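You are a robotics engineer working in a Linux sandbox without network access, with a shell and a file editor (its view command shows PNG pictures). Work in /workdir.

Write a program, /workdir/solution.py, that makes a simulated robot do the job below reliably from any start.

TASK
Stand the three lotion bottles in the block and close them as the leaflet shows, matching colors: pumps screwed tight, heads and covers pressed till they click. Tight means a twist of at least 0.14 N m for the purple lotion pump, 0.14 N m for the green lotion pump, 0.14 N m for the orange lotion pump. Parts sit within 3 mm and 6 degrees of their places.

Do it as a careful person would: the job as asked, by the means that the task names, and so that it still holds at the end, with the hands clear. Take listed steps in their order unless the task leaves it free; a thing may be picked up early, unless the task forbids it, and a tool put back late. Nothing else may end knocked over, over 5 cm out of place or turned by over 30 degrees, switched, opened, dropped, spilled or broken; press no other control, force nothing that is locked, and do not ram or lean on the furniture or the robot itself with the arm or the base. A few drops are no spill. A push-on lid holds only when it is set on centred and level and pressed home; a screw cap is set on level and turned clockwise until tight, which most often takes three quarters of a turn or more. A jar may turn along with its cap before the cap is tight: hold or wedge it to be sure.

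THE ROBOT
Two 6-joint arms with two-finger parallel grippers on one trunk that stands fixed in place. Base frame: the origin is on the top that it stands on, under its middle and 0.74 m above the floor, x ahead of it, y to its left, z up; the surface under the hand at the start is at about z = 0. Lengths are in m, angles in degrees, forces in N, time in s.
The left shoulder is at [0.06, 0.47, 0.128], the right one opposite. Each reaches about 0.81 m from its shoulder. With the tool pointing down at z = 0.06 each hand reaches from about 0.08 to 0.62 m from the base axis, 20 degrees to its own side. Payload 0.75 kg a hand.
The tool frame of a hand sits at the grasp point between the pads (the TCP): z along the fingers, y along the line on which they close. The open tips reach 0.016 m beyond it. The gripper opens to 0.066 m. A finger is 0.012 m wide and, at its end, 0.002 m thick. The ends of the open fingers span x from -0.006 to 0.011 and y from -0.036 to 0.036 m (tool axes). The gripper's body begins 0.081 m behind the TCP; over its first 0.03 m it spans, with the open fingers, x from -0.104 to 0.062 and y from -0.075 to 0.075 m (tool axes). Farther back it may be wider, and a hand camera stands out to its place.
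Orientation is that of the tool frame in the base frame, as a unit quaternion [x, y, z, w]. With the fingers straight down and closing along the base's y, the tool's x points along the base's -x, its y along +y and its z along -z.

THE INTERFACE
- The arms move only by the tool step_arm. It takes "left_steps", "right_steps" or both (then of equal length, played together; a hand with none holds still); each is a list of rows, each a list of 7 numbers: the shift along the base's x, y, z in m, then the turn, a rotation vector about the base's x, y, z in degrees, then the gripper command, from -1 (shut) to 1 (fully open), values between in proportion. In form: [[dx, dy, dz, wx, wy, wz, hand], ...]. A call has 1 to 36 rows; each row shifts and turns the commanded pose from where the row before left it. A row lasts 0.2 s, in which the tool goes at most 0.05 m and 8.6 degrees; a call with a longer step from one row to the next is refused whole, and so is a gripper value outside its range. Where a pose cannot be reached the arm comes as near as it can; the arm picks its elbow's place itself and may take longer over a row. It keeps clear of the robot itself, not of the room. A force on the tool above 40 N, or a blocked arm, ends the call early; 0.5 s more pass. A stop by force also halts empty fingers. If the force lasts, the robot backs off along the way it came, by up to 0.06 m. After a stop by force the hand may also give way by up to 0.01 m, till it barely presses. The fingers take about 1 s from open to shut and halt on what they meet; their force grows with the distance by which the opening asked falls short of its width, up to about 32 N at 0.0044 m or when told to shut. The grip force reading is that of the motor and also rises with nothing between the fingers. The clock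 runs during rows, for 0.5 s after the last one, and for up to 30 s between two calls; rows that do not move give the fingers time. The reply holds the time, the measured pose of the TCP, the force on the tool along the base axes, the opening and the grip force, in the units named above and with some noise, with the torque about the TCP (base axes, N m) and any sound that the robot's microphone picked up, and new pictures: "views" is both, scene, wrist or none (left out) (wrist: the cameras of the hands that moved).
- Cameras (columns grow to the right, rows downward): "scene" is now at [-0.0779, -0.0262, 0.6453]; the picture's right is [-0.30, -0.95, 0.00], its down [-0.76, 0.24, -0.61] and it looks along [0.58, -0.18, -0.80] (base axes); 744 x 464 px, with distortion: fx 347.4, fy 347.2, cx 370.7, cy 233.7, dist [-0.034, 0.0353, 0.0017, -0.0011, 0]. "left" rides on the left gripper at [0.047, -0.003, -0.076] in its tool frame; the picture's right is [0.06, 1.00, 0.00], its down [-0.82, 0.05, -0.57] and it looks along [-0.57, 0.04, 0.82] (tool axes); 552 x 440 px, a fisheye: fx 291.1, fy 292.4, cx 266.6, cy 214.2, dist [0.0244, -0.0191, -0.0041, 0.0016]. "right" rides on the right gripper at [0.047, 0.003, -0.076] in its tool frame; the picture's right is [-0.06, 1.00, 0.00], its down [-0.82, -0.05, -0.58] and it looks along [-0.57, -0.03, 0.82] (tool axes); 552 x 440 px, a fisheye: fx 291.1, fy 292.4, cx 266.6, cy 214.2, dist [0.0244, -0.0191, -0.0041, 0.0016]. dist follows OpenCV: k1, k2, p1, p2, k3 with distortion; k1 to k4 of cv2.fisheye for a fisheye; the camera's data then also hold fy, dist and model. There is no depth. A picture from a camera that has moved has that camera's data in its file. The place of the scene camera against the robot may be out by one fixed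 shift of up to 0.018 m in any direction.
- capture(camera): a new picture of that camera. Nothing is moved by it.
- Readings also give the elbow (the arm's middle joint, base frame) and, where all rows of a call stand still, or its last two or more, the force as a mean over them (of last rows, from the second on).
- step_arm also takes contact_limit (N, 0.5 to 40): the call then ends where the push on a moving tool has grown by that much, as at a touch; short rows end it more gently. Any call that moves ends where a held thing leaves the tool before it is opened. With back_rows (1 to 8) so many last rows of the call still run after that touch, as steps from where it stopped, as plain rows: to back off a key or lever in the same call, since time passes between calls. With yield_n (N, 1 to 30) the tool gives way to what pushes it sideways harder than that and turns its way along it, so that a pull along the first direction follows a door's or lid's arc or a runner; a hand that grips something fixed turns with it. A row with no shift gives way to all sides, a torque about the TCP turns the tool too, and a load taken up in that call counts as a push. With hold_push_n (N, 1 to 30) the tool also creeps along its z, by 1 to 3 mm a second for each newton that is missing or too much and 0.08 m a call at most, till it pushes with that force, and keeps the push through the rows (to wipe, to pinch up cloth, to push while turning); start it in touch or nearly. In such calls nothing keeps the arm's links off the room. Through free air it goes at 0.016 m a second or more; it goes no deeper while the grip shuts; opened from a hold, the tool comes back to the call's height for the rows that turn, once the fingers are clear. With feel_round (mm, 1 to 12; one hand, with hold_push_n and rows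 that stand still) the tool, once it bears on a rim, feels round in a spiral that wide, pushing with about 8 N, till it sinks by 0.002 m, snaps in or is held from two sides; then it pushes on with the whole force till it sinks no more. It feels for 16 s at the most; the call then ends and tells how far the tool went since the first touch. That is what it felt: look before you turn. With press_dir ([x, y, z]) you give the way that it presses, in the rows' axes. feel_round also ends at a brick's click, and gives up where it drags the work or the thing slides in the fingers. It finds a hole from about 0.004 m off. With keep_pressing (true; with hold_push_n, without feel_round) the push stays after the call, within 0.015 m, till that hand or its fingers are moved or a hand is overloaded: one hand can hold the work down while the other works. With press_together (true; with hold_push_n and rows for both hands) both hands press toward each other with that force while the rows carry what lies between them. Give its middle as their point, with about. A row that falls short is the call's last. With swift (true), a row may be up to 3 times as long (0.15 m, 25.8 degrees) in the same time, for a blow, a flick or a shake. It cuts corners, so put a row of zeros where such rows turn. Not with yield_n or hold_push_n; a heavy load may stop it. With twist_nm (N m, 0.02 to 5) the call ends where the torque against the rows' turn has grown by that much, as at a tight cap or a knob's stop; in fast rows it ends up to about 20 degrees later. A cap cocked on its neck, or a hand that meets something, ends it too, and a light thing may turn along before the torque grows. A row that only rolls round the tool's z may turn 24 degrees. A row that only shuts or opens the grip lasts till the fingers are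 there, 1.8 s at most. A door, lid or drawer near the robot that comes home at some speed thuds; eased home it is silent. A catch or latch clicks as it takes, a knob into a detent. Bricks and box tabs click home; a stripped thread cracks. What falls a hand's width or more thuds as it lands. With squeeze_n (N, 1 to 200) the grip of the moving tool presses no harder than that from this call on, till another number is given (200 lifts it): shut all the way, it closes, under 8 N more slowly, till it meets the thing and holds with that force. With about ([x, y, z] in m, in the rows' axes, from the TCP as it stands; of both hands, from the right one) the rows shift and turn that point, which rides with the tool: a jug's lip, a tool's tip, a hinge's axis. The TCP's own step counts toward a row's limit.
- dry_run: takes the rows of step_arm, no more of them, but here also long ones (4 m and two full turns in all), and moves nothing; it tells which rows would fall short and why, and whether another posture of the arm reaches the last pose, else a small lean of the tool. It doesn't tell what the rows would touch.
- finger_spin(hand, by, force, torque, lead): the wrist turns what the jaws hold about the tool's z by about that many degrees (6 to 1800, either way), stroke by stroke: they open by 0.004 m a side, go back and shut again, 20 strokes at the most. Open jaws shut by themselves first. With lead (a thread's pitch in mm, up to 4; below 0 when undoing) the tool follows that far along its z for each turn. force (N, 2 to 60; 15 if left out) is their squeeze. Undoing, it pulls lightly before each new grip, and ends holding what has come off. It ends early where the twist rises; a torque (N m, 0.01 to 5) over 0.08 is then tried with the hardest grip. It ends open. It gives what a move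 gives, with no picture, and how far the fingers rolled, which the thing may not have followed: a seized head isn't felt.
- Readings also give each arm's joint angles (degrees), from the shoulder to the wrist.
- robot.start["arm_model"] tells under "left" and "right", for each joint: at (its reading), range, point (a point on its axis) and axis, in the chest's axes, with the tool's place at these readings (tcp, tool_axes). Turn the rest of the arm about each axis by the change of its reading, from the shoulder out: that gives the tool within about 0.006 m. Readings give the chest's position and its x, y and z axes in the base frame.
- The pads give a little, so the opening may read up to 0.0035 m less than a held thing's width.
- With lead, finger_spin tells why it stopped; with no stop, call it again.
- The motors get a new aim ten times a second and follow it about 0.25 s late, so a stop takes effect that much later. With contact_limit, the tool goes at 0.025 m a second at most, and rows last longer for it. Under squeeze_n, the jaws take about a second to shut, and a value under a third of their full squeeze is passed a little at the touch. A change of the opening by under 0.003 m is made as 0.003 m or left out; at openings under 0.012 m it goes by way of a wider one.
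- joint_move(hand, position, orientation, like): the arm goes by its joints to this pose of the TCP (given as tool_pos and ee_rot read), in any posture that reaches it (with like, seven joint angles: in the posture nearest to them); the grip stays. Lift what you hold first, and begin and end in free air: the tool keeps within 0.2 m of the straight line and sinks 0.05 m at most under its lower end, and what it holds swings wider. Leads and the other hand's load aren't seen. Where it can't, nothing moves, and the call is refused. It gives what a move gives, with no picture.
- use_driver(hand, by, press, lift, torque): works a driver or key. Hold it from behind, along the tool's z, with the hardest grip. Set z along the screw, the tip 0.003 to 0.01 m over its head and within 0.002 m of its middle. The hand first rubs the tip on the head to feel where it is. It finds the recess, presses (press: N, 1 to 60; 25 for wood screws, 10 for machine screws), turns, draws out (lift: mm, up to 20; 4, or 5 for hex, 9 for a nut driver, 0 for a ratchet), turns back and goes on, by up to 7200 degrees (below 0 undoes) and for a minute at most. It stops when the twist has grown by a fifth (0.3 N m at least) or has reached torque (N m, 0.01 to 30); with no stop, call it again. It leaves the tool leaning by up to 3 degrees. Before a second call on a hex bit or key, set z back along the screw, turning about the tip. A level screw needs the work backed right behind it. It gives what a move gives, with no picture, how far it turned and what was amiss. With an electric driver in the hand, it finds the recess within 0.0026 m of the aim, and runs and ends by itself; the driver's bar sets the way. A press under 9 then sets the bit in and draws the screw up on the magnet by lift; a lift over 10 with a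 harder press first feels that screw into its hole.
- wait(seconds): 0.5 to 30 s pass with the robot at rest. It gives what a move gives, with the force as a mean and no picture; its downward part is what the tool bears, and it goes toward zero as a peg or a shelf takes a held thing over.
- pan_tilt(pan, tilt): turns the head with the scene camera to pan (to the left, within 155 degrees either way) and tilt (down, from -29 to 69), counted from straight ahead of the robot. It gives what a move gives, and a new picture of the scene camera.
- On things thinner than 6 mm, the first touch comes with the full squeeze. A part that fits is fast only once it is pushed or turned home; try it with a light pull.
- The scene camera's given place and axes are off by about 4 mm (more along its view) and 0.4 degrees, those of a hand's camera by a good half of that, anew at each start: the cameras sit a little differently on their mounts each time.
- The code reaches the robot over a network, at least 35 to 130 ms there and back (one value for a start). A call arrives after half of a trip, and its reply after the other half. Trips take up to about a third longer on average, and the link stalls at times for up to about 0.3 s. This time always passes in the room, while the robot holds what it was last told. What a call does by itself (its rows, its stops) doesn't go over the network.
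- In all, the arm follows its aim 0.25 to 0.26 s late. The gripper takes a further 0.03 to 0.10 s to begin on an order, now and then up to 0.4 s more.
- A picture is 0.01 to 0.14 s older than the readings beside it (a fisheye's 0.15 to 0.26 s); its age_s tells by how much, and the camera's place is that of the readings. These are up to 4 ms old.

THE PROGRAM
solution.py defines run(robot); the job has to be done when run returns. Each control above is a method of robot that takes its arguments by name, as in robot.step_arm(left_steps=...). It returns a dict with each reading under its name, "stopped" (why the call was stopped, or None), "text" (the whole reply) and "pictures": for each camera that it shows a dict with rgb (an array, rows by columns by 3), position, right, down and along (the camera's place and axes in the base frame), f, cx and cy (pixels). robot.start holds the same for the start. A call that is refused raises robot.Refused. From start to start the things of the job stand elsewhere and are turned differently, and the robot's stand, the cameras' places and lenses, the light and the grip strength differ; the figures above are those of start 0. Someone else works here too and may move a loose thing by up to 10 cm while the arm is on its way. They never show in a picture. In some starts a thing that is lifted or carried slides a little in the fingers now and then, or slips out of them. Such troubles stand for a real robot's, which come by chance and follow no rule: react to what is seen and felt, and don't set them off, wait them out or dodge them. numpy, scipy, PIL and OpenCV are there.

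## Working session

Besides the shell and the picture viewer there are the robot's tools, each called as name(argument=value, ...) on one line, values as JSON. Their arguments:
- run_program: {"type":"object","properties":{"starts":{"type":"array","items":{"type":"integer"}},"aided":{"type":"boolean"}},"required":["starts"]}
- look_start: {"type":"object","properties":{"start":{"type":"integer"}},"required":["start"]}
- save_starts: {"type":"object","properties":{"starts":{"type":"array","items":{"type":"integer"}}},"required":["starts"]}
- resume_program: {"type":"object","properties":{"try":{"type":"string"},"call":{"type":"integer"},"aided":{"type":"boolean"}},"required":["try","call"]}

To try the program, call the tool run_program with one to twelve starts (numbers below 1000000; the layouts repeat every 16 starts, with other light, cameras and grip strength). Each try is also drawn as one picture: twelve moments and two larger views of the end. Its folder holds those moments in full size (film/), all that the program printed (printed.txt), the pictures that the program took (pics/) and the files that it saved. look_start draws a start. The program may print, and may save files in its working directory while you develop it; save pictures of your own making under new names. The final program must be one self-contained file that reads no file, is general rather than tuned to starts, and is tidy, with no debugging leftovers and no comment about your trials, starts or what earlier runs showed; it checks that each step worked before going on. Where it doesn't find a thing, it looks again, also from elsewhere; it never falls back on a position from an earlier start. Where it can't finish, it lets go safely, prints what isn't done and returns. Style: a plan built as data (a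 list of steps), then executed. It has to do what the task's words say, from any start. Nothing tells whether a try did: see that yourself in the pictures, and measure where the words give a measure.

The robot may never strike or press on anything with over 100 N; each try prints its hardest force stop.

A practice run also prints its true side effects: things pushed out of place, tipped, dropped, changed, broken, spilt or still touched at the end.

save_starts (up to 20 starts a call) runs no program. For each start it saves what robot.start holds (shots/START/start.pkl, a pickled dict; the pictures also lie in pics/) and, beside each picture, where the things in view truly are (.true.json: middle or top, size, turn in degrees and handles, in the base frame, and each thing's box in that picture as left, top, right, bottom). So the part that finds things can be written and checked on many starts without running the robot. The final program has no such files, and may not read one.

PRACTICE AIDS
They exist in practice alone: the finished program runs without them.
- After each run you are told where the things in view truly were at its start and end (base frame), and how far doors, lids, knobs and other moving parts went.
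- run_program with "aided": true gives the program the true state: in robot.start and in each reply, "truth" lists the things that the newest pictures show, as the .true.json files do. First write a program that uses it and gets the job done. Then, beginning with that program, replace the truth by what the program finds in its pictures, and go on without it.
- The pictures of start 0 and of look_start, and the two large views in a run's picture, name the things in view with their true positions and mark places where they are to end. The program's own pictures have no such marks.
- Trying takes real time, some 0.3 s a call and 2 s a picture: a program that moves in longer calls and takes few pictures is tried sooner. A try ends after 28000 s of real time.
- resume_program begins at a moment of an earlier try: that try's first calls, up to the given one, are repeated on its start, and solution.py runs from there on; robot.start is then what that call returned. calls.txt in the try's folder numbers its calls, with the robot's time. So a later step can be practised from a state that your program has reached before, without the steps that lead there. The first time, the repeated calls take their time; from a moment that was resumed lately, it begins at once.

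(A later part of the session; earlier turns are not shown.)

```bash
cd /workdir && sed -n 1,420p src/g_steps.py
```

```text
# ---------------------------------------------------------------- the job

@dataclass
class Seat:
    """Where a kind of part ends, and how it gets there. All heights but the first count from that place."""
    height: float  # of its origin over the pocket's floor
    loose: float  # where it rests before it is fastened
    entry: float  # where it can catch on a rim
    clear: float  # where it is free of what is below
    lean: float  # the most that the hand may lean, in degrees
    push: float  # the force with which it is set on
    base: str  # the part that it goes on


SEATS = {"bottle": Seat(0.035, 0.0, 0.0238, 0.038, 46, 5, None),
         "pump": Seat(0.07955, 0.005, 0.01475, 0.085, 61, 5, "bottle"),
         "head": Seat(0.1093, 0.002, 0.0065, 0.026, 46, 14, "pump"),
         "cover": Seat(0.1058, 0.002, 0.006, 0.042, 46, 14, "head")}
RECIPE = (("bottle", ("place",)), ("pump", ("place", "screw")), ("head", ("place", "press")), ("cover", ("place", "press")))
TWIST, PITCH, MOST_PRESS = 0.2, 0.0033, 32
TRIES, ROUNDS = 6, 8

PARK = (0.30, 0.42, 0.25, 0, 0)
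SURVEY = np.array([(0.22, 0.28, 0.22, -25, 0), (0.36, 0.36, 0.19, -90, 12), (0.47, 0.27, 0.19, -140, -12),
                   (0.42, 0.12, 0.19, -175, -15), (0.40, 0.16, 0.19, -15, -8), (0.25, 0.04, 0.19, 35, -10),
                   (0.30, 0.14, 0.20, 75, -10), (0.12, 0.16, 0.20, 80, 0), (0.15, 0.12, 0.21, -75, 10),
                   (0.25, 0.26, 0.20, -178, -5)])
UNSEEN = box((0.3, 0, 0), (0.32, 0.45, 0.145))


def mirrored(hand, x, y, z, yaw, lean):
    """A tool pose given for the left arm, for either arm."""
    return pose((x, -SIDE[hand] * y, z), downward(-SIDE[hand] * yaw * DEG, lean * DEG))


@dataclass
class Hold:
    """A part in a hand; `grip` is its pose in the tool's axes."""
    arm: Arm
    part: Part
    grip: np.ndarray
    width: float


@dataclass
class Step:
    action: str
    part: Part


class Job:
    def __init__(self, robot):
        self.link, self.calibration = Link(robot), Calibration()
        self.arms = {hand: Arm(self.link, hand, self.calibration) for hand in HANDS}
        self.parts = {(colour, kind): Part(colour, kind) for kind in SHAPES for colour in COLOURS}
        self.hold, self.chance = None, np.random.default_rng(0)

    # ------------------------------------------------------------ what stands where

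    def other(self, arm):
        return next(a for a in self.arms.values() if a is not arm)

    def base(self, part):
        return self.parts.get((part.colour, SEATS[part.kind].base))

    def seat_pose(self, part, above=0.0):
        return self.calibration.place("block") @ pose(POCKETS[part.colour] + (SEATS[part.kind].height + above) * Z)

    def seat(self, part):
        seat = SEATS[part.kind]
        return Site(self.seat_pose(part, seat.loose), np.array([(seat.clear - seat.loose) * Z]), seat.lean * DEG, True)

    def over_seat(self, part):
        """How high the part stands over its final place; infinite if it is anywhere else."""
        if part.T is None:
            return np.inf
        miss = inv(self.seat_pose(part)) @ part.T
        straight = miss[2, 2] > np.cos(9 * DEG) and (part.shape.round or miss[0, 0] > np.cos(6 * DEG))
        return miss[2, 3] if straight and norm(miss[:2, 3]) < 0.004 and miss[2, 3] > -0.004 else np.inf

    def is_set_on(self, part):
        seat = SEATS[part.kind]
        return self.over_seat(part) < (seat.loose + seat.entry) / 2

    def part_solids(self, *without):
        return [s for part in self.parts.values() if part not in without for s in part.solids]

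    def solids(self, *without):
        return self.calibration.solids() + self.part_solids(*without)

    def planner(self, part, extra=()):
        stand = [Solid(s.T, s.half + 0.008 * (s.half[2] > 0.05), True) for s in STAND]
        obstacles = [*self.calibration.solids(["block", "rack", "leaflet"]), *self.part_solids(part), *stand, *WALLS, *extra]
        parked = {hand: arm_solids(other, mirrored(other, *PARK)) for hand, other in zip(HANDS, HANDS[::-1])}
        return Planner(self.calibration, part, obstacles, parked, self.chance if part.failures else None)

    # ------------------------------------------------------------ moving and looking

    def travel(self, arm, T, extra=()):
        """Takes the hand, with what it holds, through free air to T."""
        balls, held = hand_balls(round(max(arm.opening, arm.width), 3)), []
        if self.hold and self.hold.arm is arm:
            held, own = [self.hold.part], self.hold.part.shape.balls
            balls = np.vstack([balls, np.c_[carry(self.hold.grip, own[:, :3]), own[:, 3]]])
        other = self.other(arm)
        solids = [TABLE, *STAND, *WALLS, *self.solids(*held), *arm_solids(other.hand, other.pose), *extra]
        for margin in (0.022, 0.014, 0.008, 0.004) if np.isfinite(arm.joints(T)).all() else ():
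            path = free_path(arm, arm.joints(T), balls, solids, self.chance, margin)
            if path is not None:
                return arm.follow(path)
        raise Trouble(f"the {arm.hand} arm has no free way")

    def park(self, arm, extra=()):
        T = mirrored(arm.hand, *PARK)
        if norm(arm.pose[:3, 3] - T[:3, 3]) > 0.03:
            arm.opening = min(arm.opening, arm.width)
            self.travel(arm, T, extra)

    def call_in(self, hand):
        """The arm of this hand, with the other one out of its way."""
        self.park(self.other(self.arms[hand]))
        return self.arms[hand]

    def look(self, arm):
        """Takes a picture with the arm's camera and refines the calibration by it."""
        view = arm.take_picture()
        view.screens = arm_solids(self.other(arm).hand, self.other(arm).pose)
        if self.hold:
            self.hold.part.T = arm.pose @ self.hold.grip
        self.calibration.drift(arm.hand)
        view.met = self.calibration.update(view, self.part_solids())
        view.to_arm = self.calibration.camera(view) @ inv(view.T)
        self.calibration.balance(view)
        for part in self.parts.values():
            if part.done:
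                part.T = self.seat_pose(part)
        return view

    def watch(self, arm):
        """Takes a picture, in which block and rack have to be where they were."""
        view = self.look(arm)
        for name in ("block", "rack"):
            if len(view.met[name]) >= 40 and view.met[name].mean() < 0.25:
                raise Trouble(f"the {name} is not where it was")
        return view

    def refit(self, part, view, prior):
        """Corrects the part's pose by a picture; the part has to be near if that place is in plain sight."""
        solids = self.solids(part)
        T, quality = fit(part, part.T, [view], solids, prior)
        if quality < 0.5 and not self.is_set_on(part):
            nearby = [shifted(part.T, rot(Z * turn) @ X * far) for turn in ANGLES[::6] for far in (0.007, 0.014)]
            there, better = max((fit(part, start, [view], solids, prior) for start in nearby), key=lambda f: f[1])
            T, quality = (there, better) if better > max(quality + 0.15, 0.5) else (T, quality)
        self.note("refit", part, T, quality)
        if quality > 0.33:
            part.T = T
        elif (outline(part, part.T, view, solids)[:, 9:11] == 0).all(1).sum() >= 12:
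            raise Trouble(f"the {part} is not where it should be")

    def check_hold(self, view):
        """Measures how the part sits in the fingers. Returns how far it has slid, at its ends."""
        hold, part = self.hold, self.hold.part
        if abs(hold.arm.width + 0.001 - hold.width) > 0.004:
            raise Trouble(f"the {part} is not in the fingers")
        tool, solids = inv(view.to_arm) @ hold.arm.pose, self.solids(part)

        def fit_from(slide, turn, shift):
            prior = spread((1, turn, 1), (shift, 0.0008, shift), tool[:3, :3])
            return fit(part, tool @ pose(slide) @ hold.grip, [view], solids, prior, (0.004, 0.003, 0.002, 0.0012, 0.0006))

        T, quality = fit_from(0 * X, 1.5, 0.0015)
        slid, better = max((fit_from(rot(Y * way) @ X * 0.005, 10, 0.005) for way in ANGLES[::6]), key=lambda f: f[1])
        self.note("hold", part, T, quality, tool @ hold.grip)
        if better > max(quality + 0.1, 0.35):
            T = slid
            self.note("hold", part, slid, better, tool @ hold.grip)
        ends = np.outer([part.shape.bottom, part.shape.top], Z)
        before, hold.grip = hold.grip, inv(tool) @ T
        return norm(carry(hold.grip, ends) - carry(before, ends)).max()

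    def look_at(self, part, side):
        hand, tool = self.planner(part).viewpoint(side)
        arm = self.call_in(hand)
        arm.opening = FULL_OPENING
        self.travel(arm, tool)
        return self.look(arm)

    def survey(self, anew):
        """Looks over the whole table with the head, then with each hand; `anew` shifts the viewpoints."""
        for arm in self.arms.values():
            self.park(arm, [UNSEEN])
        pan = 4 + anew * self.chance.uniform(-4, 4)
        overview = View("scene", self.link.call("pan_tilt", pan=pan, tilt=54)["pictures"]["scene"])
        self.calibration.balance(overview)
        for name in FIXTURES:
            if not self.calibration.confirm_fixture(overview, name) and not self.calibration.find_fixture(overview, name):
                raise Trouble(f"the {name} was not found")
        views = [overview]
        for arm in self.arms.values():
            arm.opening = FULL_OPENING
            for stop in SURVEY + anew * self.chance.uniform(-1, 1, SURVEY.shape) * [0.025, 0.04, 0, 12, 4]:
                with contextlib.suppress(Trouble):
                    self.travel(arm, mirrored(arm.hand, *stop), [UNSEEN])
                    views.append(self.look(arm))
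            self.park(arm, [UNSEEN])
        for view in views:
            self.calibration.update(view, keep=False)
            self.calibration.balance(view)
        self.find(self.review(views), views)

    def review(self, views):
        """Confirms the parts that are known, from the top of each bottle down. Returns the others."""
        lost = []
        for colour in COLOURS:
            capped = False
            for part in (self.parts[colour, kind] for kind in reversed(SHAPES)):
                if not (capped and part.done) and not self.confirm(part, views):
                    part.T, part.done = None, False
                    lost.append(part)
                capped |= self.is_set_on(part)
        return lost

    def confirm(self, part, views):
        """Whether the part is still about where it was last; refines its pose."""
        if part.T is None:
            return False
        solids = self.solids(part)
        T, quality = fit(part, part.T, best_views(part.middle, views, solids, 6), solids, spread(8, 0.006))
        self.note("confirm", part, T, quality)
        part.T = T
        part.done &= self.is_set_on(part)
        return quality > (0.4 if part.done else 0.5)

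    def find(self, parts, views):
        """Searches for the parts, and looks closely at those whose label or open end is in doubt."""
        find_parts({part: self.seat_pose(part, SEATS[part.kind].loose) for part in parts}, views, self.solids())
        for part in (p for p in parts if p.T is not None):
            faces = [-Z, Z] if part.shape.round else [-X, X, -Y, Y]
            for side in [part.T[:3, :3] @ face for face in faces]:
                if orient(part, views, self.solids(part)) < 0.6 and side[2] > -0.5:
                    with contextlib.suppress(Trouble):
                        views.append(self.look_at(part, side))
            self.note("found", part, part.T, part.quality, orient(part, views, self.solids(part)))

    # ------------------------------------------------------------ handling

    def aim(self, arm, part, tool, opening):
        """Takes the open hand to before the part. Returns the tool pose, corrected by a look from there."""
        arm.opening = opening
        self.travel(arm, withdrawn(part.shape, tool))
        view, before = self.watch(arm), part.T
        self.refit(part, view, spread((0.7, 0.7, 5) if part.upright else (2, 2, 5), (0.003, 0.003, 0.001)))
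        return view.to_arm @ part.T @ inv(before) @ tool

    def reach_for(self, arm, part, tool):
        near = withdrawn(part.shape, tool, 0.6)
        arm.move(near)
        arm.settle(near, 0.0015, 0.003, 2)
        arm.move(withdrawn(part.shape, tool, 0.04), 0.005)
        arm.settle(tool, 0.001, 0.0012)

    def grip(self, arm, part, width):
        arm.set_jaws(0, squeeze_n=part.shape.squeeze)
        if abs(arm.width + 0.001 - width) > 0.003:
            raise Trouble(f"the fingers did not close on the {part} as they should")

    def pick(self, part, direct=True):
        """Lifts the part with the grasp that its route begins with. Returns the site to take it to."""
        for _ in range(3):
            site, grasp, goal = self.planner(part).route(self.seat(part), direct)
            arm, part.T = self.call_in(grasp.hand), site.T
            tool = self.aim(arm, part, grasp.tool, grasp.opening)
            if norm(tool[:3, 3] - grasp.tool[:3, 3]) < 0.005:
                break
        else:
            raise Trouble(f"the {part} does not keep still")
        self.reach_for(arm, part, tool)
        self.grip(arm, part, grasp.width)
        tool = arm.pose
        grip = inv(tool) @ part.T
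        grip[1, 3] -= carry(grip, grip[:3, 2] @ (PAD_MIDDLE * X + 0.01 * Z - grip[:3, 3]) * Z)[1]
        self.hold, arm.load = Hold(arm, part, grip, grasp.width), part.shape.weight
        for shift in site.way_out:
            arm.move(shifted(tool, shift), 0.006)
        self.check_hold(self.look(arm))
        return goal if np.isfinite(self.planner(part).release(self.hold, goal).cost) else self.spare_site()

    def spare_site(self):
        """The free spot on which the held part can best be set down."""
        planner = self.planner(self.hold.part)
        sites = planner.stations()
        costs = [planner.release(self.hold, site).cost for site in sites]
        if not np.isfinite(costs).any():
            raise Trouble(f"there is no room for the {self.hold.part}")
        return sites[np.argmin(costs)]

    def carry_to(self, site):
        """Takes the held part to above a site. Returns how to leave it there, and the view from above."""
        hold = self.hold
        for _ in range(3):
            release = self.planner(hold.part).release(hold, site)
            if not np.isfinite(release.cost):
                break
            placed = release.tool @ hold.grip
            self.travel(hold.arm, shifted(release.tool, site.way_out[-1]))
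            view = self.watch(hold.arm)
            if self.check_hold(view) < 0.005:
                release.tool = placed @ inv(hold.grip)
                return release, view
        raise Trouble(f"the {hold.part} sits badly in the fingers")

    def lower(self, arm, tool, above):
        """Goes straight down to a height over a tool pose, and arrives there going down."""
        arm.move(pose((*tool[:2, 3], arm.pose[2, 3] - 0.003), tool[:3, :3]), 0.003)
        arm.move(shifted(tool, (above + 0.006) * Z), 0.006)
        arm.settle(shifted(tool, (above + 0.005) * Z), 0.0006, 0.0015)
        arm.move(shifted(tool, above * Z), 0.002)

    def let_go(self, opening):
        """Opens the hand, draws it back and sees where the part has come to rest."""
        arm, part = self.hold.arm, self.hold.part
        part.T, tool = arm.pose @ self.hold.grip, arm.pose
        arm.set_jaws(opening)
        self.hold, arm.load = None, 0.0
        arm.move(withdrawn(part.shape, tool))
        return self.look(arm)

    def set_down(self, site):
        part = self.hold.part
        release, _ = self.carry_to(site)
        self.lower(self.hold.arm, release.tool, 0.0)
        placed = release.tool @ self.hold.grip
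        view = self.let_go(release.opening)
        part.T = placed
        self.refit(part, view, spread((2, 2, 8), (0.006, 0.006, 0.001)))

    def set_on(self, site):
        """Puts the held part into its pocket, or onto the part below it, feeling for the fit."""
        arm, part = self.hold.arm, self.hold.part
        seat, base, snaps = SEATS[part.kind], self.base(part), self.link.snaps
        for _ in range(3):
            release, view = self.carry_to(site)
            target = self.seat_pose(part, seat.loose)
            if base:
                with contextlib.suppress(Trouble):
                    self.refit(base, view, spread(0.5, (0.001, 0.001, 0.0005)))
                target = shifted(target, (base.middle - self.seat_pose(base)[:3, 3]) * [1, 1, 0])
            tool = view.to_arm @ target @ inv(site.T) @ release.tool
            self.lower(arm, tool, seat.entry - seat.loose + 0.002)
            reply = arm.push(seat.push, feel_round=3)
            clicked = self.link.snaps > snaps
            self.note("felt", part, arm.pose, 0, tool, reply)
            if clicked or arm.pose[2, 3] - tool[2, 3] < (seat.entry - seat.loose) / 2:
                break
            arm.move(shifted(arm.pose, site.way_out[-1] - (seat.entry - seat.loose) * Z), 0.006)
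        else:
            raise Trouble(f"the {part} does not go in")
        view = self.let_go(release.opening)
        part.T = self.seat_pose(part, 0 if clicked else seat.loose)
        self.refit(part, view, spread(2, (0.001, 0.001, 0.006)))
        if not self.is_set_on(part):
            raise Trouble(f"the {part} does not sit right")
        part.done = clicked or base is None

    def recover(self):
        """Sets down what a hand holds, and takes both hands out of the way."""
        hold = self.hold
        if hold and hold.arm.width > 0.002:
            with contextlib.suppress(Trouble):
                self.put_away(hold)
        self.hold = None
        for arm in self.arms.values():
            arm.load = 0.0
            with contextlib.suppress(Trouble):
                if arm.opening == 0 and arm.width > 0.002:
                    arm.set_jaws(min(arm.width + 0.012, FULL_OPENING))
                if arm.pose[2, 3] < 0.17:
                    arm.move(arm.pose @ pose(-0.04 * Z))

    def put_away(self, hold):
        release = self.planner(hold.part).release(hold, self.spare_site())
        self.travel(hold.arm, shifted(release.tool, 0.035 * Z))
        hold.arm.move(release.tool, 0.003, may_stop=True)
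        self.let_go(release.opening)

    # ------------------------------------------------------------ the steps of the plan

    def set_aside(self, part):
        """Moves a part to a free spot while it can still be reached."""
        self.set_down(self.pick(part, direct=False))

    def place(self, part):
        for _ in range(5):
            if self.is_set_on(part):
                part.done |= part.kind == "bottle"
                return
            site = self.pick(part)
            (self.set_on if site.seat else self.set_down)(site)
        raise Trouble(f"the {part} did not get to its place")

    def stroke(self, part):
        """Grips the pump and turns it as far as the wrist goes. Returns the angle, and whether the twist stopped it."""
        hand, tools = self.planner(part).stroke(np.r_[part.middle[:2], self.seat_pose(part)[2, 3]])
        arm, width, height = self.call_in(hand), part.shape.grips[0][2], tools[0, 2, 3]
        aimed = self.aim(arm, part, tools[0], width + 0.016)
        self.reach_for(arm, part, pose((*aimed[:2, 3], height), tools[0, :3, :3]))
        self.grip(arm, part, width)
        path = arm.pose @ inv(tools[0]) @ tools
        reply = arm.trace(path[1:], may_stop=True, twist_nm=TWIST)
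        angle = norm(arm.pose[:3, 0] - path[:, :3, 0]).argmin() * (ANGLES[1] - ANGLES[0])
        self.note("stroke", part, arm.pose, angle / DEG, path[round(angle / DEG / 7.5)], reply)
        arm.set_jaws(width + 0.016)
        arm.move(withdrawn(part.shape, arm.pose))
        part.T = shifted(part.T, -min(PITCH * angle / (2 * np.pi), self.over_seat(part)) * Z)
        self.refit(part, self.watch(arm), spread(1, (0.0015, 0.0015, 0.004)))
        if not self.is_set_on(part):
            raise Trouble(f"the {part} does not sit right")
```

```bash
cd /workdir && sed -n 420,520p src/g_steps.py; cat dev/notes.py dev/tail.py; cat src/e_arm.py
```

```text
            raise Trouble(f"the {part} does not sit right")
        return angle, bool(reply["stopped"])

    def screw(self, part):
        """Turns the pump clockwise, stroke by stroke, until it resists the full twist again and again."""
        turned, stalls = 0.0, 0
        while stalls < (2 if turned > 2.5 * np.pi else 3):
            if turned > 7 * np.pi:
                raise Trouble(f"the {part} does not tighten")
            angle, stopped = self.stroke(part)
            turned, stalls = turned + angle, stopped * (1 + stalls * (angle < 30 * DEG))
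        if self.over_seat(part) > 0.0025:
            raise Trouble(f"the {part} is not screwed down")
        part.done = True

    def press(self, part):
        """Presses on the part with shut fingers, harder each time, until it clicks."""
        if part.done:
            return
        site = Site(pose(part.middle), np.array([0.02 * Z]), 31 * DEG, True)
        tips = np.array([grasp_pose((part.shape.top + 0.001, 0), 0, lean) for lean in ANGLES[20:29]])
        grasp = self.planner(part).choose(site, (site.T @ about_axis(part.shape) @ tips[:, None]).reshape(-1, 4, 4), 0)
        if not np.isfinite(grasp.cost):
            raise Trouble(f"no hand can press the {part}")
        arm, snaps = self.call_in(grasp.hand), self.link.snaps
        arm.opening = 0
        self.travel(arm, shifted(grasp.tool, 0.025 * Z))
        self.lower(arm, grasp.tool, 0.002)
        for force in (15, 23, MOST_PRESS):
            if self.link.snaps == snaps:
                self.note("press", part, arm.pose, force, grasp.tool, arm.push(force, 12))
        arm.move(shifted(arm.pose, 0.04 * Z))
        arm.set_jaws(FULL_OPENING)
        self.refit(part, self.look(arm), spread(1, (0.0007, 0.0007, 0.006)))
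        if self.link.snaps == snaps and self.over_seat(part) > 0.0012:
            raise Trouble(f"the {part} did not click")
        part.done = True

    def note(self, *things):
        pass

    # ------------------------------------------------------------ the plan

    def in_the_way(self):
        """The loose parts that will be much harder to take once the bottles stand in the block."""
        bottles = [p for p in self.parts.values() if p.kind == "bottle" and not p.done]
        standing = [s.placed(self.seat_pose(p)) for p in bottles for s in p.shape.solids]
        near = [p for p in self.parts.values() if p.kind != "bottle" and not p.done and p.T is not None
                and any(s.distance(p.middle) < 0.1 for s in standing)]
        return [p for p in near if self.planner(p, standing).difficulty > max(self.planner(p).difficulty + 0.4, 0.9)]

    def is_due(self, part):
        """Whether the part is still to be done, and neither it nor a part below it has been given up."""
        base = self.base(part)
        return not part.done and part.failures < TRIES and (base is None or base.done or self.is_due(base))

    def plan(self):
        """The steps that are left, in the leaflet's order; within a kind, the easiest part goes first."""
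        steps = [Step("set_aside", part) for part in self.in_the_way() if part.failures < 2]
        for kind, actions in RECIPE:
            parts = [p for p in self.parts.values() if p.kind == kind and self.is_due(p)]
            parts.sort(key=lambda p: (p.failures, 9 if p.T is None else self.planner(p).difficulty))
            steps += [Step(action, part) for part in parts for action in actions]
        return steps

    def execute(self, steps):
        for step in steps:
            try:
                if step.part.T is None:
                    raise Trouble(f"the {step.part} was not found")
                self.note("step", step.part, step.action)
                getattr(self, step.action)(step.part)
            except Trouble:
                step.part.failures += 1
                raise

    def work(self):
        """Looks, plans and acts until a last look shows that nothing is left to do."""
        for attempt in range(ROUNDS):
            try:
                self.survey(anew=attempt > 0)
                steps = self.plan()
                if not steps:
                    break
                self.execute(steps)
            except Trouble as trouble:
                print(f"Looking again: {trouble}.")
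                self.recover()
        for arm in self.arms.values():
            with contextlib.suppress(Trouble):
                self.park(arm)
        left = [str(part) for part in self.parts.values() if not part.done]
        print("Not done: " + ", ".join(left) + "." if left else "All three bottles are closed.")


def run(robot):
    Job(robot).work()


def install_notes(out, count, keep=None):
    import builtins
    def f(v, k=1e3): return "[" + " ".join("%.1f" % x for x in np.asarray(v) * k) + "]"
    def tw(A, B): t = twist_between(A, B); return f(t[3:]) + f(t[:3], 1 / DEG)
    def say(*a): builtins.print(count(), *a, file=out)
    def note(self, what, part, *a):
        if keep: keep(self, what, part, *a)
        t = "t%.0f" % self.link.state["time"]
        if what == "step": say(t, "=====", a[0], part)
        elif what in ("refit", "confirm"): say(what, part, "q%.2f" % a[1], tw(part.T, a[0]))
        elif what == "found": say(what, part, "q%.2f m%.1f" % (a[1], a[2]), f(part.middle), "tilt %.0f" % (np.arccos(min(part.T[2, 2], 1)) / DEG))
        elif what == "hold": R = pose(turn=self.hold.arm.pose[:3, :3].T); say(what, part, "q%.2f" % a[1], "tool axes", tw(R @ a[2], R @ a[0]), "w%.1f" % (self.hold.arm.width * 1e3))
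        else:
            r = a[3]; h = [h for h in HANDS if norm(self.arms[h].pose[:3, 3] - a[0][:3, 3]) < .03][0]
            say(t, what, part, "%.0f" % a[1], tw(a[2], a[0]), "F", r[h + "_force"], "T", r[h + "_torque"], "heard", r.get("heard"), "|", str(r["stopped"])[:150])
    Job.note = note
    def wrapm(cls, name, after):
        old = getattr(cls, "_" + name, None) or getattr(cls, name); setattr(cls, "_" + name, old)
        def g(self, *a, **k):
            n = count()
            try: r = old(self, *a, **k)
            except Trouble as e:
                say("   trouble in", name, ":", e); raise
            after(self, r, count() - n, *a, **k); return r
        setattr(cls, name, g)
    L = lambda T: "%.0f" % (np.sign(-T[2, 0]) * np.arccos(min(1, -T[2, 2])) / DEG)
    wrapm(Arm, "settle", lambda s, r, n, T, *a, **k: say("   settle", n, tw(T, s.pose)))
    wrapm(Arm, "move", lambda s, r, n, T, *a, **k: say("   move", tw(T, s.pose), r[s.hand + "_force"]))
    wrapm(Job, "travel", lambda s, r, n, arm, T, *a, **k: say("   travel", arm.hand, f(T[:3, 3]), tw(T, arm.pose)))
    wrapm(Job, "look", lambda s, v, n, arm: say("   look", int(v.aligned), " ".join("%s %d/%d" % (k[:2], m.sum(), len(m)) for k, m in v.met.items() if len(m)), "stray", tw(arm.pose, v.to_arm @ arm.pose)))
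    wrapm(Planner, "route", lambda s, r, n, *a, **k: say("route", s.part, r[1].hand, "lean", L(r[1].tool), "w%.0f o%.0f c%.2f" % (r[1].width * 1e3, r[1].opening * 1e3, r[1].cost), "slide" * (len(r[0].way_out) > 1), "-> seat" if r[2].seat else "-> " + f(r[2].T[:3, 3]) + " up%.0f" % r[2].T[2, 2]))
    wrapm(Job, "carry_to", lambda s, r, n, site: say("release lean", L(r[0].tool), "c%.2f" % r[0].cost, "q", f(s.hold.arm.q, 1 / DEG)))
    wrapm(Job, "execute", lambda *a, **k: None); wrapm(Job, "survey", lambda *a, **k: say("##### surveyed"))
    wrapm(Planner, "stroke", lambda s, r, n, *a: say("strokeplan", r[0], "lean", L(r[1][0]), "count", len(r[1])))


# ---- dev only
import pickle as _pickle, traceback as _tb, time as _time, sys as _sys, zlib as _zlib
_OUT = None
class _Rec:
    def __init__(s, robot):
        s.r = robot; s.Refused = robot.Refused; s.start = robot.start; s.log = [("start", {}, s.strip(robot.start))]
    def strip(s, r):
        r = dict(r); r["pictures"] = {c: {k: v for k, v in p.items() if k != "rgb"} for c, p in (r.get("pictures") or {}).items()}; return r
    def __getattr__(s, name):
        def f(**kw):
            try: r = getattr(s.r, name)(**kw)
            except s.r.Refused as e:
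                s.log.append((name, kw, {"refused": str(e)})); raise
            s.log.append((name, kw, s.strip(r)))
            if len(s.log) % 100 == 0: s.save()
            return r
        return f
    def save(s): _pickle.dump(s.log, open("log.pkl", "wb"))
_run = run
def run(robot):
    global _OUT
    rec = _Rec(robot); _OUT = open("dbg.txt", "w", buffering=1)
    cases, raw = [], {}
    count = {c: len([1 for p in [robot.start] if c in p["pictures"]]) for c in ("left", "right", "scene")}
    _init, _fit = View.__init__, fit
    def init(s, c, p, q=None):
        _init(s, c, p, q); s.key = (c, sum(c in r.get("pictures", {}) for _, _, r in rec.log) - 1); s.picture = {k: v for k, v in p.items() if k != "rgb"}
    View.__init__ = init
    S = lambda l: [(s.T, s.half, s.round, s.colour) for s in l]
    def V(v):
        raw[v.key] = dict(camera=v.camera, picture=v.picture, q=v.q, usable=_zlib.compress(np.packbits(v.usable).tobytes()), white=v.white, screens=S(v.screens)); return v.key, v.T
    def fit2(part, T, vs, solids, prior, *a):
        r = _fit(part, T, vs, solids, prior, *a); f = _sys._getframe(1).f_code.co_name
        if f in ("refit", "confirm") or f == "fit_from" and _sys._getframe(2).f_code.co_name == "check_hold":
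            cases.append(dict(call=len(rec.log) - 1, what=f, colour=part.colour, kind=part.kind, T=T, views=[V(v) for v in vs], solids=S(solids), prior=prior, result=r))
        return r
    globals()["fit"] = fit2
    states = []
    def keep(job, what, part, *a):
        if what == "step": states.append((len(rec.log) - 1, a[0], str(part), job.calibration.x.copy(), job.calibration.P.astype(np.float32), [(p.colour, p.kind, p.T, p.done) for p in job.parts.values()]))
    install_notes(_OUT, lambda: len(rec.log) - 1, keep)
    try: _run(rec)
    except Exception: _tb.print_exc(); _tb.print_exc(file=_OUT)
    finally: rec.save(); _pickle.dump((cases, raw, states), open("cases.pkl", "wb")); print("cpu %.0f calls %d" % (_time.process_time(), len(rec.log)))


# ---------------------------------------------------------------- driving an arm

FULL_OPENING = 0.066
CAMERA, SIGHT = np.array([0.047, 0, -0.0757]), unit(np.array([-0.57, 0, 0.82]))  # in tool axes
SLACK = DEG * np.array([0.4, 1.3, 0.65, 1.5, 1.7, 1.5])  # by how much each joint trails its command, per N m
STIFFNESS = 2500  # N / m, of the hand against what it presses on


class Trouble(Exception):
    """A step did not go as planned; the robot looks again and plans anew."""


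class Link:
    """Calls the robot and keeps its newest readings."""

    def __init__(self, robot):
        self.robot, self.state, self.snaps = robot, dict(robot.start), 0

    def call(self, name, **arguments):
        try:
            reply = getattr(self.robot, name)(**arguments)
        except self.robot.Refused as refusal:
            raise Trouble(f"{name} was refused: {refusal}") from None
        self.state = {key: value for key, value in self.state.items() if "mean" not in key} | reply
        self.snaps += "snap" in str(reply.get("heard"))
        return reply


def sag(hand, q):
    """By how much each soft joint's command has to lead it to bear the arm's weight."""
    _, axes, T = chain(hand, q)
    upper, fore = np.sin(q[1] + CRANK), np.sin(q[1] + q[2])
    wrist = axes @ np.cross(Z, T[:3, 2]) * [0, 0, 0, -0.7, -0.5, 0]
    return DEG * (wrist + [0, -0.24 - 1.55 * upper - 0.24 * fore, -0.2 + 0.1 * upper - 0.2 * fore, 0, 0, 0])


def friction(hand, q):
    """By how much more a moving joint trails its command; at the shoulder that grows with the load."""
    return SLACK * [0.08, 0.41 + 0.305 * abs(sag(hand, q)[1]) / DEG, 0.55, 0.03, 0.115, 0.02]


class Arm:
    """One arm, moved in true (calibrated) coordinates. Its commands lead the joints by sag and friction."""

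    def __init__(self, link, hand, calibration):
        self.link, self.hand, self.calibration = link, hand, calibration
        self.opening, self.load, self.camera_shifts = FULL_OPENING, 0.0, []

    def reading(self, name):
        return np.array(self.link.state[f"{self.hand}_{name}"], float)

    @property
    def q(self):
        coarse = self.reading("joint angles")[[0, 1, 3, 4, 5, 6]] * DEG
        T = pose(self.reading("tool_pos"), Rotation.from_quat(self.reading("ee_rot")).as_matrix())
        fine = inverse_near(self.hand, T, coarse)
        return fine if np.abs(fine - coarse).max() < 2 * DEG else coarse

    @property
    def pose(self):
        return self.calibration.tool(self.hand, self.q)

    @property
    def width(self):
        return float(self.reading("gripper_width"))

    def joints(self, T):
        return self.calibration.joints(self.hand, T)

    def load_torques(self, q):
        return -self.load * jacobian(self.hand, q)[5]

    def strain(self):
        """The joints' torques that the arm's own weight and its load do not explain."""
        if f"{self.hand}_mean force" not in self.link.state:
            self.play(may_stop=True)
        q = self.q
        points, axes, _ = chain(self.hand, q)
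        torques = np.cross(axes, points[3] - points) @ self.reading("mean force") + axes @ self.reading("torque")
        return torques - self.load_torques(q) - [0, 0.135 - 0.094 * sag(self.hand, q)[1] / DEG, 0.06, 0, 0, 0]

    def lead(self):
        """The share of each joint's friction by which the command now leads it."""
        limit = 1.2 + 0.4 * self.load
        return np.clip(-SLACK * self.strain() / friction(self.hand, self.q), -limit, limit)

    def contact(self):
        """The force on the tool that friction does not explain."""
        excess = self.strain() + self.lead() * friction(self.hand, self.q) / SLACK
        return np.linalg.lstsq(jacobian(self.hand, self.q)[3:].T, excess, rcond=None)[0]

    def play(self, twists=(), still=3, may_stop=False, **options):
        """Moves the command by the twists, then rests. Returns the last reply."""
        grip, rows = float(np.clip(2 * self.opening / FULL_OPENING - 1, -1, 1)), []
        for step in twists:
            n = int(max(norm(step[3:]) / 0.049, norm(step[:3]) / (8.4 * DEG))) + 1
            rows += [[*step[3:] / n, *step[:3] / n / DEG, grip]] * n
        rows += [[0, 0, 0, 0, 0, 0, grip]] * still
        for batch in np.array_split(rows, (len(rows) + 35) // 36):
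            reply = self.link.call("step_arm", **{f"{self.hand}_steps": batch.tolist()}, **options)
            if reply["stopped"] and not may_stop:
                raise Trouble(f"the {self.hand} arm was stopped: {reply['stopped']}")
            if reply["stopped"]:
                break
        return reply

    def send(self, targets, **options):
        """Commands pairs of joint angles and leads, one after the other."""
        lead = self.lead()
        commands = [forward(self.hand, q + sag(self.hand, q) - SLACK * self.load_torques(q) + by * friction(self.hand, q))
                    for q, by in [(self.q, lead), *targets]]
        return self.play(map(twist_between, commands, commands[1:]), **options)

    def follow(self, path, **options):
        """Runs through a list of joint angles."""
        targets, lead = [], self.lead()
        for q, step in zip(path, np.diff(path, axis=0, prepend=[self.q])):
            lead = np.where(np.abs(step) > 0.02 * DEG, np.sign(step), lead)
            targets.append((q, lead))
        return self.send(targets, **options)

    def trace(self, poses, **options):
        """Runs through a stack of tool poses."""
        path = self.joints(np.array(poses))
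        if not np.isfinite(path).all() or np.abs(np.diff(path, axis=0, prepend=[self.q])).max() > 45 * DEG:
            raise Trouble("a pose is out of reach")
        return self.follow(path, **options)

    def move(self, T, pace=0.008, **options):
        """Goes straight to T, by `pace` in each row."""
        start = self.pose
        step = twist_between(start, T)
        n = int(max(norm(step[3:]), norm(step[:3]) / 8) / pace) + 1
        return self.trace([nudged(start, step * k / n) for k in range(1, n + 1)], **options)

    def settle(self, T, across=0.0008, along=0.0015, rounds=5):
        """Corrects the command, joint by joint, until the tool rests at T; gives way to what it touches."""
        goal = self.joints(T)
        for _ in range(rounds if np.isfinite(goal).all() else 0):
            lead, force, q, miss = self.lead(), self.contact(), self.q, twist_between(self.pose, T)
            if norm(force) > 4:
                self.play([np.r_[0 * Z, force / STIFFNESS]])
                break
            if norm(miss[3:5]) < across and abs(miss[5]) < along and norm(miss[:3]) < 1.2 * DEG:
                break
            error = goal - q
            effect = jacobian(self.hand, q) * error
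            share = np.max([norm(effect[3:5].T) / across, np.abs(effect[5]) / along, np.abs(error) / DEG], 0)
            off = share > 0.4
            self.send([(q + 0.9 * off * error, np.where(off, np.sign(error), 0.7 * lead))])
        if norm(twist_between(self.pose, T)[3:]) > 0.005:
            raise Trouble("the hand could not be brought into place")

    def take_picture(self):
        """A view from the hand's camera, its place freed of the steady shift between camera and tool readings."""
        view = View(self.hand, self.play(still=2, views="wrist")["pictures"][self.hand], self.q)
        self.camera_shifts.append(view.eye - carry(forward(self.hand, view.q), CAMERA + 0.0028 * SIDE[self.hand] * Y))
        view.read = shifted(view.read, -np.mean(self.camera_shifts, 0))
        view.T = self.calibration.camera(view)
        view.mask_fingers(self.pose, self.width)
        return view

    def set_jaws(self, opening, **options):
        self.opening = opening
        return self.play(**options)

    def push(self, force, rows=10, **options):
        """Creeps straight down until it presses with the force, then takes the load off again."""
        reply = self.play(still=rows, may_stop=True, hold_push_n=force, press_dir=[0, 0, -1], **options)
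        self.play(may_stop=True)
        load = self.link.state.get(f"{self.hand}_mean force", 0 * Z)[2]
        if load > 5:
            self.play([np.r_[0 * Z, (load - 3) / STIFFNESS * Z]])
        return reply
```

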